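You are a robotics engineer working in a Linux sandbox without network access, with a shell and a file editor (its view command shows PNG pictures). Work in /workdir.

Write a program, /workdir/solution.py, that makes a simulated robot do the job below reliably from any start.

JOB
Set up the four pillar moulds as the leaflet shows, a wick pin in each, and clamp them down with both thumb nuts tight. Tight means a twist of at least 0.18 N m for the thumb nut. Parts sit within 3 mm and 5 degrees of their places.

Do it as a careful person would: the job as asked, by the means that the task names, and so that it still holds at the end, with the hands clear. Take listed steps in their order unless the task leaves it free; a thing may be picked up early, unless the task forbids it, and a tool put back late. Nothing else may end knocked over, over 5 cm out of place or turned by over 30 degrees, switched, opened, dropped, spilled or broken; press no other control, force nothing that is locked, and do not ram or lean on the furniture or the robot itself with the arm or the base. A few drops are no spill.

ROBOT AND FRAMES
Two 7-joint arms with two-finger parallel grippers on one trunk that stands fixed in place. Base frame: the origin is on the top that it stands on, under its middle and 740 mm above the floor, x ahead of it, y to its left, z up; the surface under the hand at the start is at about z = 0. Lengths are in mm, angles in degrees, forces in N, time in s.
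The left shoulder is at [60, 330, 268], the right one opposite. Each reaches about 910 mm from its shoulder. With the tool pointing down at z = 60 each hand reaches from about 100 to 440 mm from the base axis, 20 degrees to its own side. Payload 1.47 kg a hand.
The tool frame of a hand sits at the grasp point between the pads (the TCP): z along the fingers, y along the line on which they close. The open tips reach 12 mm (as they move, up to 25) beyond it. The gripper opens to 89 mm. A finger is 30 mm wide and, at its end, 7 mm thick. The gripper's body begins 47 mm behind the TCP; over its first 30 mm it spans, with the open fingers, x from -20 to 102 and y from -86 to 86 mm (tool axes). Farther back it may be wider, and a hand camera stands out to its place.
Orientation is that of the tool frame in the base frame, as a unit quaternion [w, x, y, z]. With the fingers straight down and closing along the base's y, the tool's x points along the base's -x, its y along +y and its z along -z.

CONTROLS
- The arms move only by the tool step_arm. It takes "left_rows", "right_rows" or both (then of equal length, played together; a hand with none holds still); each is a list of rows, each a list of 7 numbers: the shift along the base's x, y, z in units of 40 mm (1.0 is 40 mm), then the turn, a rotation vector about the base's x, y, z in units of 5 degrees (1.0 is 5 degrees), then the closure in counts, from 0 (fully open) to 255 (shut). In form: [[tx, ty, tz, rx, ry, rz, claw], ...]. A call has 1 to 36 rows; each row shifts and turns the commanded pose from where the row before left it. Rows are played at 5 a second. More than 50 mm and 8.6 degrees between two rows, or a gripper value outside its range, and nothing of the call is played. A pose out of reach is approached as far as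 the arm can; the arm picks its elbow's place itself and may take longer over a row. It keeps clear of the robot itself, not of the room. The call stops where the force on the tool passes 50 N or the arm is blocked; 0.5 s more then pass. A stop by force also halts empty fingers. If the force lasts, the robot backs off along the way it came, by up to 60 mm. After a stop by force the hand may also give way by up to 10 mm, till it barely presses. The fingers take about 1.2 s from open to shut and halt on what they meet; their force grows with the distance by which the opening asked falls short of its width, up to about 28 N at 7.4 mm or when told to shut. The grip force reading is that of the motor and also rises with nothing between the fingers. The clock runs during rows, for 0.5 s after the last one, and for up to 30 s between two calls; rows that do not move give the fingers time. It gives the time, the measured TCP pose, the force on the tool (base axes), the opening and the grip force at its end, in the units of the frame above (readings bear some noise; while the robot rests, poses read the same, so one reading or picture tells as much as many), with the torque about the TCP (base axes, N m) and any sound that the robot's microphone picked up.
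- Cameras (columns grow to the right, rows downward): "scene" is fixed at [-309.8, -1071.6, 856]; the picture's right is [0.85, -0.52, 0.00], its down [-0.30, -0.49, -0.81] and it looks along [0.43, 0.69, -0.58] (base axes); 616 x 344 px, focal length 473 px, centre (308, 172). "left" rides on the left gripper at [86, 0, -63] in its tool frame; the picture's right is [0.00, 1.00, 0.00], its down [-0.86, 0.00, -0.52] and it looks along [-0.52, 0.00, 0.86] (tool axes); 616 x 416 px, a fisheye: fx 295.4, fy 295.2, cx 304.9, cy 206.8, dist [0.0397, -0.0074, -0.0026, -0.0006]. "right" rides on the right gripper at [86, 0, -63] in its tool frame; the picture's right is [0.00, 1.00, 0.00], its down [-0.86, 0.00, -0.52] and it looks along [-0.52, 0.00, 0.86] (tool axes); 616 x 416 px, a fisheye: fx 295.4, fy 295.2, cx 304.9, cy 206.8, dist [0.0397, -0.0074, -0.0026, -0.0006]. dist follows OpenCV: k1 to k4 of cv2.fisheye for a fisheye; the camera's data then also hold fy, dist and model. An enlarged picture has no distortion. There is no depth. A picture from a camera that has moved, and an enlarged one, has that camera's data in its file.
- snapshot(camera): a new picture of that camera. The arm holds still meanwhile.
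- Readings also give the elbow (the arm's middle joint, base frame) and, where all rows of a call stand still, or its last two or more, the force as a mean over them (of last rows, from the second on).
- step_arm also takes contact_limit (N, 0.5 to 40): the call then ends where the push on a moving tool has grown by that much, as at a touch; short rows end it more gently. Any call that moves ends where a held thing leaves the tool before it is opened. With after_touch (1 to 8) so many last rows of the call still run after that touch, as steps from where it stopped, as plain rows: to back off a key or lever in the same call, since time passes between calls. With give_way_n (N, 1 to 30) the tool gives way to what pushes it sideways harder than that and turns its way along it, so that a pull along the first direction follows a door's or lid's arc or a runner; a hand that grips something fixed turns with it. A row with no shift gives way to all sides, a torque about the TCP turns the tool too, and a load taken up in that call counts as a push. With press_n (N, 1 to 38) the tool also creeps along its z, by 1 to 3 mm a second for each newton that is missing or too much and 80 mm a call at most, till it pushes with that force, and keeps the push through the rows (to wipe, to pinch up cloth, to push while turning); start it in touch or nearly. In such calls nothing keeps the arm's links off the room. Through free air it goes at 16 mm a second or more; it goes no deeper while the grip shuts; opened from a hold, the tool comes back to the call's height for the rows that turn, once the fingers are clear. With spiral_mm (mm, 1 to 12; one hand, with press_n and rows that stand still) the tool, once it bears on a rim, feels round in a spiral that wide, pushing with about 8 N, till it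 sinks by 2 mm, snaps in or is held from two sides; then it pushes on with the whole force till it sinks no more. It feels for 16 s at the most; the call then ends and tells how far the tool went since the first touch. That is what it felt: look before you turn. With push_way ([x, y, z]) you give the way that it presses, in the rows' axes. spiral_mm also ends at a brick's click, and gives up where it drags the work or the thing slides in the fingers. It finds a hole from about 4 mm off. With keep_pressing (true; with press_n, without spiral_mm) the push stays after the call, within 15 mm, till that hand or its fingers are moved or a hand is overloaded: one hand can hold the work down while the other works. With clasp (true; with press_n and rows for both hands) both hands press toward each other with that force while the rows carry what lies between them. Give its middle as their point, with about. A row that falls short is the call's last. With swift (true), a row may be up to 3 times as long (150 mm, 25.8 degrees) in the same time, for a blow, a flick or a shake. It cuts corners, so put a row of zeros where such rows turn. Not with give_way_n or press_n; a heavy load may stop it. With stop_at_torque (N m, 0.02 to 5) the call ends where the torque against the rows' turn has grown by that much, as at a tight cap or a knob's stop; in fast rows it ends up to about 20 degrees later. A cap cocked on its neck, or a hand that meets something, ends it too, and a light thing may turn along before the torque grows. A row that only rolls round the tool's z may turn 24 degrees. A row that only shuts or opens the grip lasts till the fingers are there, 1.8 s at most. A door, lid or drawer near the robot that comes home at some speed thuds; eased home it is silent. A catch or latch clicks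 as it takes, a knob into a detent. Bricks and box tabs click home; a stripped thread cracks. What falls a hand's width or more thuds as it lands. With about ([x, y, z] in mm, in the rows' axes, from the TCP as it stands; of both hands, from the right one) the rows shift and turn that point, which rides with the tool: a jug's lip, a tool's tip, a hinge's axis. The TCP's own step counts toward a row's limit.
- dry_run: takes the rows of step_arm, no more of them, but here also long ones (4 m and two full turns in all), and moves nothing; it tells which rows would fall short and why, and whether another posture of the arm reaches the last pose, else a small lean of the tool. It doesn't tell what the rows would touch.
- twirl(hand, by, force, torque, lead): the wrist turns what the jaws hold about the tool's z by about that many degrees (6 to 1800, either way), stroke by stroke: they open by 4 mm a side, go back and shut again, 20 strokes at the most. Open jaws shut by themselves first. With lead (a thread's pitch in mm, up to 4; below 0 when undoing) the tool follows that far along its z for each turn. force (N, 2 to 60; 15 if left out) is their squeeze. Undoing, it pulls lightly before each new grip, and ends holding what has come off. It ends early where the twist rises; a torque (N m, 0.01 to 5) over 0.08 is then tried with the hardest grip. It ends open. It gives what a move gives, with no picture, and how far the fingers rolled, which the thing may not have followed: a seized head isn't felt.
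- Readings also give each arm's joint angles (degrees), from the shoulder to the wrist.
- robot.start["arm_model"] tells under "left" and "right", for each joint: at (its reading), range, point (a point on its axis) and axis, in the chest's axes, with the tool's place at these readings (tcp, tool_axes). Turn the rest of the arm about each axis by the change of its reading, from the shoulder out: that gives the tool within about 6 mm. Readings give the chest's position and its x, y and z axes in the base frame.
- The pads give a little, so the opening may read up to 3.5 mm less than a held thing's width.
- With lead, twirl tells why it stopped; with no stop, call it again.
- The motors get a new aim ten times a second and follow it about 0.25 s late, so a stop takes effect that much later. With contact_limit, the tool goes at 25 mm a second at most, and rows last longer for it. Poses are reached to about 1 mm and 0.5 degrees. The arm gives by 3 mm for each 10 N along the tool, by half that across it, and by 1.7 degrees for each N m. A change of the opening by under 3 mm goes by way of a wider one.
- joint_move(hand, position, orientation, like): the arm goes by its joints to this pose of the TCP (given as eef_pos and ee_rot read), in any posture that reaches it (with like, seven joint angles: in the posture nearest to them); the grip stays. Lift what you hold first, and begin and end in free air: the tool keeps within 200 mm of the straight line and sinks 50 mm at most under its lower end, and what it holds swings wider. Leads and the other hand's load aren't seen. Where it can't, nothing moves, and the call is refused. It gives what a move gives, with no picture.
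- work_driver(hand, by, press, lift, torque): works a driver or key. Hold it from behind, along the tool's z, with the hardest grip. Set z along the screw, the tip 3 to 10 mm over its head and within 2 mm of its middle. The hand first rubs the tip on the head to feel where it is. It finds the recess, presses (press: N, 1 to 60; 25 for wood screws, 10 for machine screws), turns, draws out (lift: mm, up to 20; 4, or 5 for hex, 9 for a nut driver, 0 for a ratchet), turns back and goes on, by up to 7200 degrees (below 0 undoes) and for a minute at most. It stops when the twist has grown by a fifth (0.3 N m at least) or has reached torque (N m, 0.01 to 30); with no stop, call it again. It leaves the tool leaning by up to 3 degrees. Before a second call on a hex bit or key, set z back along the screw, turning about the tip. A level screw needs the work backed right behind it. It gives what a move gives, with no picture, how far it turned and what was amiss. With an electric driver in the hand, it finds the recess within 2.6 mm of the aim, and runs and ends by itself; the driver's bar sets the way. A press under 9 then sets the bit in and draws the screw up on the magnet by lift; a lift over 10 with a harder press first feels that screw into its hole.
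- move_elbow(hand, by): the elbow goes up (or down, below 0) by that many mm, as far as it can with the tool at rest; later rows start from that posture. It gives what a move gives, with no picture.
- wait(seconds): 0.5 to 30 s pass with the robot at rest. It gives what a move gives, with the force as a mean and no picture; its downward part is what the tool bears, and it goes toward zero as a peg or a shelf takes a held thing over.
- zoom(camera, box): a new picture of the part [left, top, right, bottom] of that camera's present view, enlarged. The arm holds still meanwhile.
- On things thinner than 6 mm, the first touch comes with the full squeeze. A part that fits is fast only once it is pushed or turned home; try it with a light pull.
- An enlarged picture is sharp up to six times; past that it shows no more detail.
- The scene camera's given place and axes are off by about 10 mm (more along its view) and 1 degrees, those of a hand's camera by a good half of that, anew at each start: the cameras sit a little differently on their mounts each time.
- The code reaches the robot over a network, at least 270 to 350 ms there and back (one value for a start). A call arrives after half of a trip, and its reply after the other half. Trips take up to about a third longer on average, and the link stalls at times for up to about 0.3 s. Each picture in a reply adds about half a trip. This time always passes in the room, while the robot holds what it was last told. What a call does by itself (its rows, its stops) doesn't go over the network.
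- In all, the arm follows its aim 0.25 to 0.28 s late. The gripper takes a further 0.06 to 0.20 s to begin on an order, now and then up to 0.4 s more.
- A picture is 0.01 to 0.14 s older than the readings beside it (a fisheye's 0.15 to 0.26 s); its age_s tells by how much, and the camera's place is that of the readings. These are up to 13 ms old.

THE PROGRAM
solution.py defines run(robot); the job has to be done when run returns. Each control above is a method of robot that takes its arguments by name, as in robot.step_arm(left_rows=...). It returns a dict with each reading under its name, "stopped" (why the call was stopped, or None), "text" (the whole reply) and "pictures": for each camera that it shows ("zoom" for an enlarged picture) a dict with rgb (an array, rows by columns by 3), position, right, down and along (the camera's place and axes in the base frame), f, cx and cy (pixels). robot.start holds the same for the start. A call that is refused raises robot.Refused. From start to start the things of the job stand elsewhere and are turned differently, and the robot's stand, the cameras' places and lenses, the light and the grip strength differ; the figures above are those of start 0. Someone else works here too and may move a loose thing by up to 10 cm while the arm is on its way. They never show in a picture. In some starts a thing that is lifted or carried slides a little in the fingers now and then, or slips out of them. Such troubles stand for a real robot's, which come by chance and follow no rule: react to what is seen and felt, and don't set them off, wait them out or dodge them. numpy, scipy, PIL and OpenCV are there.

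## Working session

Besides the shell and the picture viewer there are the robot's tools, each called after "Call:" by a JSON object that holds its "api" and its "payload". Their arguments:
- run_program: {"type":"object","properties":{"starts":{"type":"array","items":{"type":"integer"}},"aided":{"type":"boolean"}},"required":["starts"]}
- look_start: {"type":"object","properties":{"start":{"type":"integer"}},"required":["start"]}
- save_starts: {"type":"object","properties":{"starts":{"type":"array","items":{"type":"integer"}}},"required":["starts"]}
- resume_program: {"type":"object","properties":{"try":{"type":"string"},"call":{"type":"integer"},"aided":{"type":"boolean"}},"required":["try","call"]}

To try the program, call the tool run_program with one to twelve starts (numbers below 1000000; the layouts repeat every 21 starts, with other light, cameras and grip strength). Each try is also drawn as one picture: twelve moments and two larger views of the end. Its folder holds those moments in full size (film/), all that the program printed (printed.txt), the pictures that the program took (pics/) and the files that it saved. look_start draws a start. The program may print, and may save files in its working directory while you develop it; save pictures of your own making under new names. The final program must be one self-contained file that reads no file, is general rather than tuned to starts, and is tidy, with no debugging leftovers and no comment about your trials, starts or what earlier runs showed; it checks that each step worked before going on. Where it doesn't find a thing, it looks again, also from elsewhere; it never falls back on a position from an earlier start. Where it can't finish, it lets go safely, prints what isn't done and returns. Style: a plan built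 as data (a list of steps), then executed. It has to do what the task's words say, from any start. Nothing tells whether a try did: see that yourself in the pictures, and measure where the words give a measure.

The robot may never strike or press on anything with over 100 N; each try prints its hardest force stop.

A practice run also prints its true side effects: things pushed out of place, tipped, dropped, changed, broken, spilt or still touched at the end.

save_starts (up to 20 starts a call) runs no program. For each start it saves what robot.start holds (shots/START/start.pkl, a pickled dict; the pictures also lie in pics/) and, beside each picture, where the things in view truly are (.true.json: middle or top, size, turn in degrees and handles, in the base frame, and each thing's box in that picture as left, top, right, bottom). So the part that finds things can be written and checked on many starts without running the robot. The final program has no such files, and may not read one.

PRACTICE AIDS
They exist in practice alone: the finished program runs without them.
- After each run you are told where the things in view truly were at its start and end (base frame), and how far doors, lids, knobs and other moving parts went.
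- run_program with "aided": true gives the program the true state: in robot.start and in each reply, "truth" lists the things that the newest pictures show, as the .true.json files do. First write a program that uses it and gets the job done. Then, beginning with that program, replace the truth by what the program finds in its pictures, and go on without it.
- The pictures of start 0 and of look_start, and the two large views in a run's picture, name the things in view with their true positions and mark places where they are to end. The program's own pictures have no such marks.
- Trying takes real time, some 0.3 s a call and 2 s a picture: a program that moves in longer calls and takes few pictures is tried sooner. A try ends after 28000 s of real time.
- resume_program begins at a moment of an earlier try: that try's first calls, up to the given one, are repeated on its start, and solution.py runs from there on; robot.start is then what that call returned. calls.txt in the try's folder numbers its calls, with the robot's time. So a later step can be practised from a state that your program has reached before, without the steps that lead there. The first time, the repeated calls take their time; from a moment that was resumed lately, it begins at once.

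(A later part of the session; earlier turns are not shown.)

```bash
cd /workdir; ls; wc -l src/*.py; cat dev/build.sh; cat dev/dbg.py
```

```text
__pycache__
bak
data
dev
pics
runs
shots
solution.py
src
start0
   155 src/a_geometry.py
   253 src/b_kit.py
    42 src/c_hand.py
   247 src/d_vision.py
   241 src/e_arm.py
   328 src/f_survey.py
   316 src/g_scene.py
   309 src/h_hands.py
    77 src/i_survey.py
   428 src/j_job.py
    85 src/k_plan.py
  2481 total
#!/bin/bash
# usage: build.sh [extra.py]  -> solution.py = src/*.py (+ extra)
cd /workdir; cat src/*.py $@ > solution.py; python3 -m py_compile solution.py && wc -l solution.py
import pickle
np.set_printoptions(precision=2,suppress=True,linewidth=200)
_N=[0]
_C=[0]; _call=Link.call
def _counted(self,control,**k):
    _C[0]+=1; r=_call(self,control,**k); side=k.get('hand') or ('left' if 'left_rows' in k else 'right' if 'right_rows' in k else None)
    if side and 'left_eef_pos' in r:
        f=lambda n:' '.join('%.0f'%x for x in r[side+'_'+n])
        open('joints.txt','a').write('%d %.0f %s %s | %s | %s | %s | %s | %s\n'%(_C[0],r['time'],control,side,f('eef_pos'),f('joint angles'),f('elbow'),f('ft_force'),(r['stopped'] or '')[:70]))
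    return r
Link.call=_counted
def _P(p): return (p.at,p.axes)
def dump_state(job):
    h=job.hands; sc=job.scene
    pickle.dump(dict(load=h.load and sc.parts.index(h.load),parts=[(p.kind,p.colour,_P(p.pose)) for p in sc.parts],leaflet=_P(sc.leaflet),solid=np.packbits(sc.clutter.solid),shape=sc.clutter.solid.shape,
        filled={k:sc.parts.index(p) for k,p in job.filled.items()},side=h.arm and h.arm.side,
        arms={s:(a.mount.error,np.mean(a.biases,axis=0),a.claw,{k:v for k,v in a.lens.items() if k!='rgb'}) for s,a in h.arms.items()}),open('s%04d.pkl'%_C[0],'wb'))
def log(*a,view=None,items=(),quiet=False,job=None):
    if quiet: return
    tag=''
    if job: dump_state(job); tag='call %d t=%d'%(_C[0],job.hands.link.readings['time'])
    if view is not None:
        _N[0]+=1; tag='[%03d]'%_N[0]
        im=view.rgb.copy()
        cv2.drawContours(im,cv2.findContours(view.open_pixels,cv2.RETR_LIST,cv2.CHAIN_APPROX_NONE)[0],-1,(0,255,255),1)
        for shape,pose in items:
            P=shape.seen_from(pose.inverse().apply(view.eye.at),np.linalg.norm(view.eye.at-pose.at)<.45*view.focal[0])[0]
            if len(P):
              for u,v in view.project(pose.apply(P)):
                if 0<=u<im.shape[1] and 0<=v<im.shape[0]: cv2.circle(im,(int(round(u)),int(round(v))),1,(255,0,255),-1)
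        cv2.putText(im,tag+str(a[0]),(5,20),0,.7,(255,255,0),2)
        cv2.imwrite('o%03d.jpg'%_N[0],im[...,::-1])
        pickle.dump(dict(rgb=cv2.imencode('.jpg',view.rgb,[cv2.IMWRITE_JPEG_QUALITY,98,cv2.IMWRITE_JPEG_SAMPLING_FACTOR,cv2.IMWRITE_JPEG_SAMPLING_FACTOR_444])[1].ravel(),position=view.given.at,right=view.given.axes[:,0],down=view.given.axes[:,1],along=view.given.axes[:,2],f=view.focal[0],fy=view.focal[1],cx=view.centre[0],cy=view.centre[1],dist=view.distortion,model='fisheye' if view.distortion is not None else None,error=view.mount.error,opening=view.opening,poses=[(p.at,p.axes) for _,p in items]),open('v%03d.pkl'%_N[0],'wb'))
    open('log.txt','a').write(' '.join(str(round(x,2)) if isinstance(x,float) else str(x) for x in (*a,tag))+'\n')
```

```bash
cd /workdir; cat src/a_geometry.py src/b_kit.py src/c_hand.py
```

```text
"""Set up the pillar mould kit: feet, wick pins, tubes, caps, clamp bar and thumb nuts.

The hand cameras survey the table and calibrate themselves on the coloured parts.
The leaflet's steps are then laid out as a plan and carried out one by one; each
part is found again just before it is gripped, measured in the hand, set in by
touch and checked in a picture.  Lengths are in mm and angles in degrees.
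"""
import re
from copy import copy
from dataclasses import dataclass, field, replace
from functools import lru_cache
from itertools import chain, islice, product

import cv2
import numpy as np
from scipy import ndimage
from scipy.optimize import least_squares
from scipy.sparse import coo_matrix
from scipy.sparse.csgraph import dijkstra
from scipy.spatial import ConvexHull
from scipy.spatial.transform import Rotation

# ------------------------------------------------------------------ geometry

UP = np.array([0.0, 0.0, 1.0])
POINTING_DOWN = np.diag([-1.0, 1.0, -1.0])


def turn(vector):
    """Rotation matrix of a rotation vector in degrees."""
    return cv2.Rodrigues(np.radians(np.asarray(vector, float)))[0]


def turn_y(angle):
    c, s = np.cos(np.radians(angle)), np.sin(np.radians(angle))
    return np.array([[c, 0, s], [0, 1, 0], [-s, 0, c]])


def turn_z(angle):
    c, s = np.cos(np.radians(angle)), np.sin(np.radians(angle))
    return np.array([[c, -s, 0], [s, c, 0], [0, 0, 1]])


def turn_between(start, end):
    """Rotation vector (degrees, base axes) that takes one orientation to another."""
    return Rotation.from_matrix(end @ start.T).as_rotvec(degrees=True)


def heading(vector):
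    return float(np.degrees(np.arctan2(vector[1], vector[0])))


def wrap(angle):
    return (angle + 180) % 360 - 180


def unit(vector):
    return vector / np.maximum(np.linalg.norm(vector, axis=-1, keepdims=True), 1e-9)


def apart(a, b):
    """Distance between two points as seen from above."""
    return float(np.hypot(a[0] - b[0], a[1] - b[1]))


@dataclass
class Pose:
    """A frame: its origin and its axes (as columns)."""
    at: np.ndarray
    axes: np.ndarray = field(default_factory=lambda: np.eye(3))

    def __post_init__(self):
        self.at = np.array(self.at, float)

    def __matmul__(self, other):
        return Pose(self.apply(other.at), self.axes @ other.axes)

    def apply(self, points):
        return np.asarray(points, float) @ self.axes.T + self.at

    def inverse(self):
        return Pose(-self.at @ self.axes, self.axes.T)

    def shifted(self, by):
        return Pose(self.at + by, self.axes)

    def nudged(self, change):
        """Shifted by change[:3] and turned about its origin by change[3:]."""
        return Pose(self.at + change[:3], turn(change[3:]) @ self.axes)

    @property
    def yaw(self):
        return heading(self.axes[:, 0])

    @property
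    def lean(self):
        """Angle of its z from the vertical."""
        return float(np.degrees(np.arccos(np.clip(self.axes[2, 2], -1, 1))))


def outside(*gaps):
    """Distance from a box, given the signed distances from its faces; below zero inside."""
    gaps = np.stack(np.broadcast_arrays(*gaps))
    return np.linalg.norm(np.maximum(gaps, 0), axis=0) + np.minimum(gaps.max(axis=0), 0)


@dataclass
class Block:
    """A solid up to the level `top`, on a rectangle that is rounded out by `radius`."""
    at: np.ndarray
    radius: float
    top: float
    half: tuple = (0, 0)
    yaw: float = 0.0
    bottom: float = -100.0

    def beside(self, points):
        local = np.abs((points[..., :2] - self.at[:2]) @ turn_z(self.yaw)[:2, :2]) - self.half
        return outside(local[..., 0], local[..., 1]) - self.radius

    def distance(self, points):
        return outside(self.beside(points), np.maximum(points[..., 2] - self.top, self.bottom - points[..., 2]))

    def is_under(self, point):
        """Whether it is a round thing in the same stack as a point."""
        return apart(self.at, point) < 5 and max(self.half) < 10


def cheapest_path(costs, first, last):
    """The cells (rows and columns) of the cheapest way across a map of costs."""
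    index = np.arange(costs.size).reshape(costs.shape)
    steps = [(index[:, :-1], index[:, 1:], 1), (index[:-1], index[1:], 1),
             (index[:-1, :-1], index[1:, 1:], np.sqrt(2)), (index[:-1, 1:], index[1:, :-1], np.sqrt(2))]
    starts, ends, lengths = np.hstack([[a.ravel(), b.ravel(), np.full(a.size, length)] for a, b, length in steps])
    starts, ends = starts.astype(int), ends.astype(int)
    graph = coo_matrix((lengths * (costs.flat[starts] + costs.flat[ends]), (starts, ends)), (costs.size,) * 2)
    _, onward = dijkstra(graph, directed=False, indices=index[last], return_predecessors=True)
    path = [index[first]]
    while path[-1] != index[last]:
        path.append(onward[path[-1]])
    return np.unravel_index(path, costs.shape)


def surface(hulls, spacing):
    """Points all over the convex hulls of these sets of corners."""
    points = []
    for corners in hulls:
        for a, b, c in corners[ConvexHull(corners).simplices]:
            count = int(np.linalg.norm([a - b, b - c, c - a], axis=1).max() / spacing * 1.5) + 1
            u, v = np.triu_indices(count + 1)
            points.append(a + np.outer(u / count, b - a) + np.outer(1 - v / count, c - a))
    points = np.concatenate(points)
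    return points[np.unique(np.rint(points / spacing), axis=0, return_index=True)[1]]


# ------------------------------------------------------------------- the kit

COLOURS = ("red", "yellow", "green", "blue")
RINGS = ("foot", "cap")
RING_RADIUS = dict(zip(COLOURS, (29.0, 26.0, 23.0, 20.0)))
TUBE_RADIUS = dict(zip(COLOURS, (24.0, 21.0, 18.0, 15.0)))
RECESS_AT = dict(zip(COLOURS, (-100.0, -26.0, 42.0, 104.0)))   # along the plate
HEIGHT = {"foot": 20.0, "pin": 100.0, "tube": 90.0, "cap": 14.0, "bar": 14.0, "nut": 16.8, "plate": 16.0}
PLATE_HALF = (165.0, 45.0)
BAR_HALF = (162.0, 8.0)
STUD_AT, STUD_RADIUS, STUD_TOP = 150.0, 3.0, 140.0
RECESS_PLAY = 0.9
PIN_RADIUS, DISC_RADIUS, DISC_HEIGHT = 2.45, 11.0, 4.0
TUBE_WALL = 2.7
HOLE_RADIUS, CHAMFER = 4.3, 0.25
NUT_RADIUS, BOSS_RADIUS, BOSS_HEIGHT, PITCH = 14.6, 7.8, 7.3, 1.0
LEAFLET_HALF, LEAFLET_LENGTH, LEAFLET_LEAN = 210.0, 297.0, 28.3
LEAFLET_DEPTH = 195.0    # its stand reaches back to the wall
SEAT_Z = {"foot": 10.0, "pin": 15.0, "tube": 20.0, "cap": 102.0, "bar": 116.0, "nut": 136.2}     # underside, in place
ENTRY_Z = {"foot": 16.0, "pin": 20.0, "tube": 30.0, "cap": 111.0, "bar": 140.0, "nut": 140.0}   # where it begins to fit
CLAMPED_Z = 130.0        # the underside of a nut that is screwed down
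GRIP_Z = {"foot": 8.0, "pin": 55.0, "tube": 62.0, "cap": 2.5, "bar": 2.5, "nut": 5.0}            # finger tips, on the part


OUTLINE, CREASE, DETAIL = range(3)     # an edge counts in the outline only, wherever it shows, or only from close by


class Shape:
    """The edges of a part in its own frame, whose origin is the middle of its underside.

    An edge is a row of points, each with its tangent and the normals of the two
    faces that meet there.  `channel` and `sign` tell how the outline stands out.
    """

    def __init__(self, channel="grey", sign=0):
        self.channel, self.sign = channel, sign
        self.samples = np.zeros((0, 4, 3))
        self.roles = np.zeros(0, int)
        self.walls = []

    def add(self, points, tangents, face_a, face_b, role):
        rows = np.stack(np.broadcast_arrays(points, tangents, face_a, face_b), axis=1)
        self.samples = np.concatenate([self.samples, rows])
        self.roles = np.concatenate([self.roles, np.full(len(rows), role)])
        return self

    def circle(self, radius, z, role=OUTLINE, face=1, x=0.0, count=64):
        angle = (np.arange(count) + 0.5) * 2 * np.pi / count
        out = np.column_stack([np.cos(angle), np.sin(angle), np.zeros(count)])
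        return self.add(out * radius + [x, 0, z], np.cross(UP, out), face * UP, out, role)

    def hole(self, radius, z, role=CREASE, face=1, x=0.0, count=48):
        self.circle(radius, z, role, face, x, count).samples[-count:, 3] = face * UP
        return self

    def chamfer(self, radius, z, size, count=64):
        self.circle(radius - size, z, count=count).circle(radius, z - size, count=count)
        upper, lower = self.samples[-2 * count:-count], self.samples[-count:]
        upper[:, 3] = lower[:, 2] = unit(upper[:, 3] + UP)
        return self

    def wall(self, radius, low, high, count=10, taper=0.0):
        heights = np.linspace(low, high, count + 2)[1:-1]
        self.walls.append((radius - taper * (heights - low), heights, taper))
        return self

    def cylinder(self, radius, low, high):
        return self.circle(radius, high, DETAIL).circle(radius, low, face=-1).wall(radius, low, high, 3)

    def box(self, half_x, half_y, height, spacing, role):
        half, eye = np.array([half_x, half_y, height / 2]), np.eye(3)
        for along in range(3):
            a, b = (along + 1) % 3, (along + 2) % 3
            count = max(4, int(2 * half[along] / spacing))
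            row = np.outer(np.linspace(-1, 1, count + 2)[1:-1] * half[along], eye[along]) + UP * height / 2
            for face_a in (eye[a], -eye[a]):
                for face_b in (eye[b], -eye[b]):
                    self.add(row + (face_a + face_b) * half, eye[along], face_a, face_b, role)
        return self

    def seen_from(self, eye, close):
        """Points, tangents, outward directions and contrast signs of the edges that show."""
        points, tangents, face_a, face_b = self.samples.transpose(1, 0, 2)
        front_a, front_b = (np.sum((eye - points) * face, axis=1) > 0 for face in (face_a, face_b))
        outline = front_a != front_b
        shown = outline | front_a & ((self.roles == CREASE) | (self.roles == DETAIL) & close)
        rows = [(points[shown], tangents[shown], (face_a + face_b)[shown], self.sign * outline[shown])]
        distance = np.hypot(*eye[:2])
        for radii, heights, taper in self.walls:
            cosine = (radii[0] - taper * (eye[2] - heights[0])) / max(distance, 1e-6)
            for side in (-1, 1) if abs(cosine) < 0.77 else ():
                angle = np.arctan2(eye[1], eye[0]) + side * np.arccos(cosine)
                out = np.tile([np.cos(angle), np.sin(angle), 0], (len(heights), 1))
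                rows.append((out * radii[:, None] + np.outer(heights, UP), UP - taper * out,
                             out, np.full(len(heights), self.sign)))
        return [np.concatenate(column) for column in zip(*rows)]


def disc_shape():
    return (Shape().circle(DISC_RADIUS - 0.3, DISC_HEIGHT - 0.2, DETAIL, count=40)
            .circle(DISC_RADIUS - 0.1, 0.5, face=-1, count=40))


@lru_cache
def shape_of(kind, colour=None, sunk=False):
    height = HEIGHT[kind]
    if kind in RINGS:
        radius = RING_RADIUS[colour]
        shape = Shape(colour, 1).cylinder(radius - 0.15, 5.0 if sunk else 1.3 if kind == "foot" else 0.3, height - 0.3)
        if kind == "foot":
            return shape.hole(radius - 3.15, height, DETAIL)
        return (shape.hole(radius - 7.05, height, DETAIL).hole(radius - 3.2, 0, DETAIL, face=-1)
                .hole(7.5, height, DETAIL, count=20).hole(3.15, height, DETAIL, count=20))
    if kind == "tube":
        radius = TUBE_RADIUS[colour]
        return (Shape().circle(radius - 0.3, height, CREASE, count=48).hole(radius - TUBE_WALL, height, count=64)
                .circle(radius, 0, face=-1, count=48).hole(radius - TUBE_WALL, 0, face=-1).wall(radius, 0, height, count=14))
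    if kind == "pin":
        return (disc_shape().wall(PIN_RADIUS, DISC_HEIGHT, height - 6, count=18)
                .wall(PIN_RADIUS, height - 5, height, count=10, taper=0.36).circle(0.7, height, count=24))
    if kind == "nut":
        return (Shape("light", -1).chamfer(NUT_RADIUS, height, 1).circle(NUT_RADIUS, BOSS_HEIGHT, face=-1)
                .wall(NUT_RADIUS, BOSS_HEIGHT, height - 1, 3).hole(3.3, height, DETAIL, count=40)
                .hole(BOSS_RADIUS, 0, DETAIL, face=-1, count=24).hole(3.3, 0, DETAIL, face=-1, count=24))
    if kind == "bar":
        shape = Shape().box(BAR_HALF[0] - CHAMFER, BAR_HALF[1] - CHAMFER, height, 6, DETAIL)
        for x in (-STUD_AT, STUD_AT):
            shape.hole(HOLE_RADIUS, height, x=x, count=16).hole(HOLE_RADIUS, 0, x=x, count=16, face=-1)
        return shape
    shape = Shape("light", -1).box(*PLATE_HALF, height, 6, OUTLINE)
    for colour in COLOURS:
        shape.hole(RING_RADIUS[colour] + RECESS_PLAY, height, x=RECESS_AT[colour])
    return shape


def leaflet_shape():
    up, front, side = turn_y(LEAFLET_LEAN) @ UP, turn_y(LEAFLET_LEAN) @ [-1, 0, 0], np.array([0.0, 1, 0])
    shape, share = Shape(), np.linspace(0, 1, 30)[:, None]
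    for end in (-1, 1):
        shape.add(end * LEAFLET_HALF * side + share * LEAFLET_LENGTH * up, up, front, end * side, CREASE)
        shape.add((2 * share - 1) * LEAFLET_HALF * side + (end > 0) * LEAFLET_LENGTH * up, side, front, end * up, CREASE)
    return shape


LEAFLET_SHAPE = leaflet_shape()
PLATE_OUTLINE = Shape("light", -1).box(*PLATE_HALF, HEIGHT["plate"], 6, OUTLINE)
HELD_PIN_SHAPE = disc_shape().wall(PIN_RADIUS, 12, 45, count=5)
STUD_SHAPE = Shape().hole(2.0, 0, count=24).circle(STUD_RADIUS, -1.5, count=24).wall(STUD_RADIUS, -24, -2)


@dataclass(eq=False)
class Part:
    kind: str
    colour: str = None       # for a tube: the colour of the foot that it fits
    pose: Pose = None

    def __str__(self):
        return f"{self.colour} {self.kind}" if self.colour else self.kind

    @property
    def shape(self):
        in_recess = self.kind == "foot" and self.pose is not None and abs(self.pose.at[2] - SEAT_Z["foot"]) < 3
        return shape_of(self.kind, self.colour, in_recess)

    @property
    def height(self):
        return HEIGHT[self.kind]

    @property
    def radius(self):
        if self.kind in RINGS:
            return RING_RADIUS[self.colour]
        if self.kind == "tube":
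            return TUBE_RADIUS[self.colour]
        return {"pin": PIN_RADIUS, "nut": NUT_RADIUS, "bar": BAR_HALF[1], "plate": PLATE_HALF[1]}[self.kind]

    @property
    def width(self):
        """The width at which the fingers hold it."""
        return self.height if self.kind == "bar" and not self.upright else 2 * self.radius

    @property
    def upright(self):
        return self.pose.lean < 20

    @property
    def middle(self):
        return self.middle_at(self.pose)

    @property
    def top(self):
        return self.outline(self.pose)[:, 2].max()

    def middle_at(self, pose):
        return pose.apply(UP * self.height / 2)

    def centred(self, frame, axes):
        """Its pose when its middle is at a frame's origin and it has these axes in that frame."""
        return frame @ Pose(0 * UP, axes) @ Pose(-UP * self.height / 2)

    def outline(self, pose):
        """Its corner points, were it at this pose."""
        return pose.apply(np.concatenate(self.hulls()))

    def flipped(self, pose):
        """The pose in which it takes up the same room, end for end."""
        return pose @ Pose(UP * self.height, turn_y(180))

    def blocks(self):
        """The room that it takes up."""
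        at, yaw = self.pose.at, self.pose.yaw
        if self.kind == "plate":
            return [Block(at, 0, self.height, PLATE_HALF, yaw)] \
                + [Block(self.pose.apply([x, 0, 0]), STUD_RADIUS, STUD_TOP) for x in (-STUD_AT, STUD_AT)]
        top = self.top
        if self.kind == "bar":
            return [Block(self.middle, 0, top, BAR_HALF, yaw)]
        axis = self.pose.axes[:, 2]
        rounding = self.radius * abs(axis[2])
        body = Block(self.middle, rounding, top, (np.hypot(*axis[:2]) * self.height / 2, self.radius - rounding), heading(axis))
        return [body, Block(at, DISC_RADIUS, at[2] + (DISC_HEIGHT if self.upright else DISC_RADIUS))] if self.kind == "pin" else [body]

    def distance(self, pose, points):
        """How far these points are from the round part, were it at this pose."""
        x, y, z = pose.inverse().apply(points).T
        return outside(np.hypot(x, y) - self.radius, np.abs(z - self.height / 2) - self.height / 2).min()

    def hold_in(self, tool):
        """Its pose in a tool that grips it; a tube's top is the end nearer to the hand."""
        hold = tool.inverse() @ self.pose
        hold = self.flipped(hold) if self.kind == "tube" and hold.lean < 90 else hold
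        return hold.shifted(-self.middle_at(hold) * [0, 1, 0])

    def overlaps(self, pose):
        """Whether something else at this pose would stand where this part does."""
        return min(block.beside(pose.at) for block in self.blocks()) < 6

    def coincides(self, other):
        """Whether a like part is in the same place."""
        return self.kind == other.kind and np.linalg.norm(self.middle - other.middle) < 8

    def hulls(self):
        """Corner points of its convex pieces, in its own frame."""
        rim = self.shape.samples[:, 0]
        if self.kind == "plate":
            stud = STUD_SHAPE.samples[:, 0] * [1, 1, 0]
            return [rim] + [np.concatenate([stud + [x, 0, z] for z in (0, STUD_TOP)]) for x in (-STUD_AT, STUD_AT)]
        if self.kind == "pin":
            disc = rim[rim[:, 2] < 10]
            return [disc, np.concatenate([disc * [0.25, 0.25, 0] + UP * z for z in (0, self.height)])]
        return [rim]


# ---------------------------------------------------------- the hand's shape

CAMERA_ON_TOOL = Pose([86, 0, -63], np.array([[0, -0.8561, -0.5168], [1, 0, 0], [0, -0.5168, 0.8561]]))
FULL_OPENING = 89.0


def tip_reach(opening):
    """How far the finger tips stand beyond the TCP."""
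    return float(np.sqrt(55.0 ** 2 - (opening / 2 - 9.7) ** 2) - 29.9)


def finger_hulls(opening):
    """Corner points of the convex pieces of both fingers, in the tool frame."""
    gap, tip = opening / 2, tip_reach(opening)
    knuckle = (np.interp(opening, [0, 47, 89], [52, 72, 86]), np.interp(opening, [0, 47, 89], [-36, -46, -63]))
    pad = [(15, gap, tip), (15, gap + 7.5, tip), (15, gap, tip - 33), (15, gap + 13, tip - 33)]
    links = [(15, gap + 1, tip - 33), (15, gap + 15, tip - 33), (15, min(gap + 2, 30), -46), (9, *knuckle),
             (9, knuckle[0] - 4, knuckle[1] + 8), (9, 50, knuckle[1] - 22)]
    return [np.array([(sx * x, sy * y, z) for x, y, z in piece for sx in (-1, 1)])
            for piece in (pad, links) for sy in (-1, 1)]


def slab(*levels):
    """Corner points of a convex piece, given as (z, x from, x to, half width in y) at some levels."""
    return np.array([(x, sy * y, z) for z, x0, x1, y in levels for x in (x0, x1) for sy in (-1, 1)], float)


PALM_HULL = slab((-45, -21, 21, 51), (-100, -24, 24, 51), (-145, -24, 24, 43))
BODY_HULLS = [PALM_HULL,
              slab((-45, -22, 22, 25), (-100, -32, 32, 20), (-145, -37, 37, 18)),
              slab((-76, -57, -30, 15), (-113, -57, -30, 15)),                      # connector box
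              slab((-59, 88, 94, 15), (-72, 70, 103, 15), (-93, 80, 100, 15)),      # camera
              slab((-80, 74, 80, 6), (-108, 30, 50, 6), (-120, 30, 34, 6)),         # its stalk
              slab((-145, -38, 38, 50), (-270, -45, 45, 50))]                       # wrist
BODY_POINTS = surface(BODY_HULLS[:-1], 5)


@lru_cache
def hand_points(opening, spacing):
    return surface(finger_hulls(opening) + BODY_HULLS, spacing)
```

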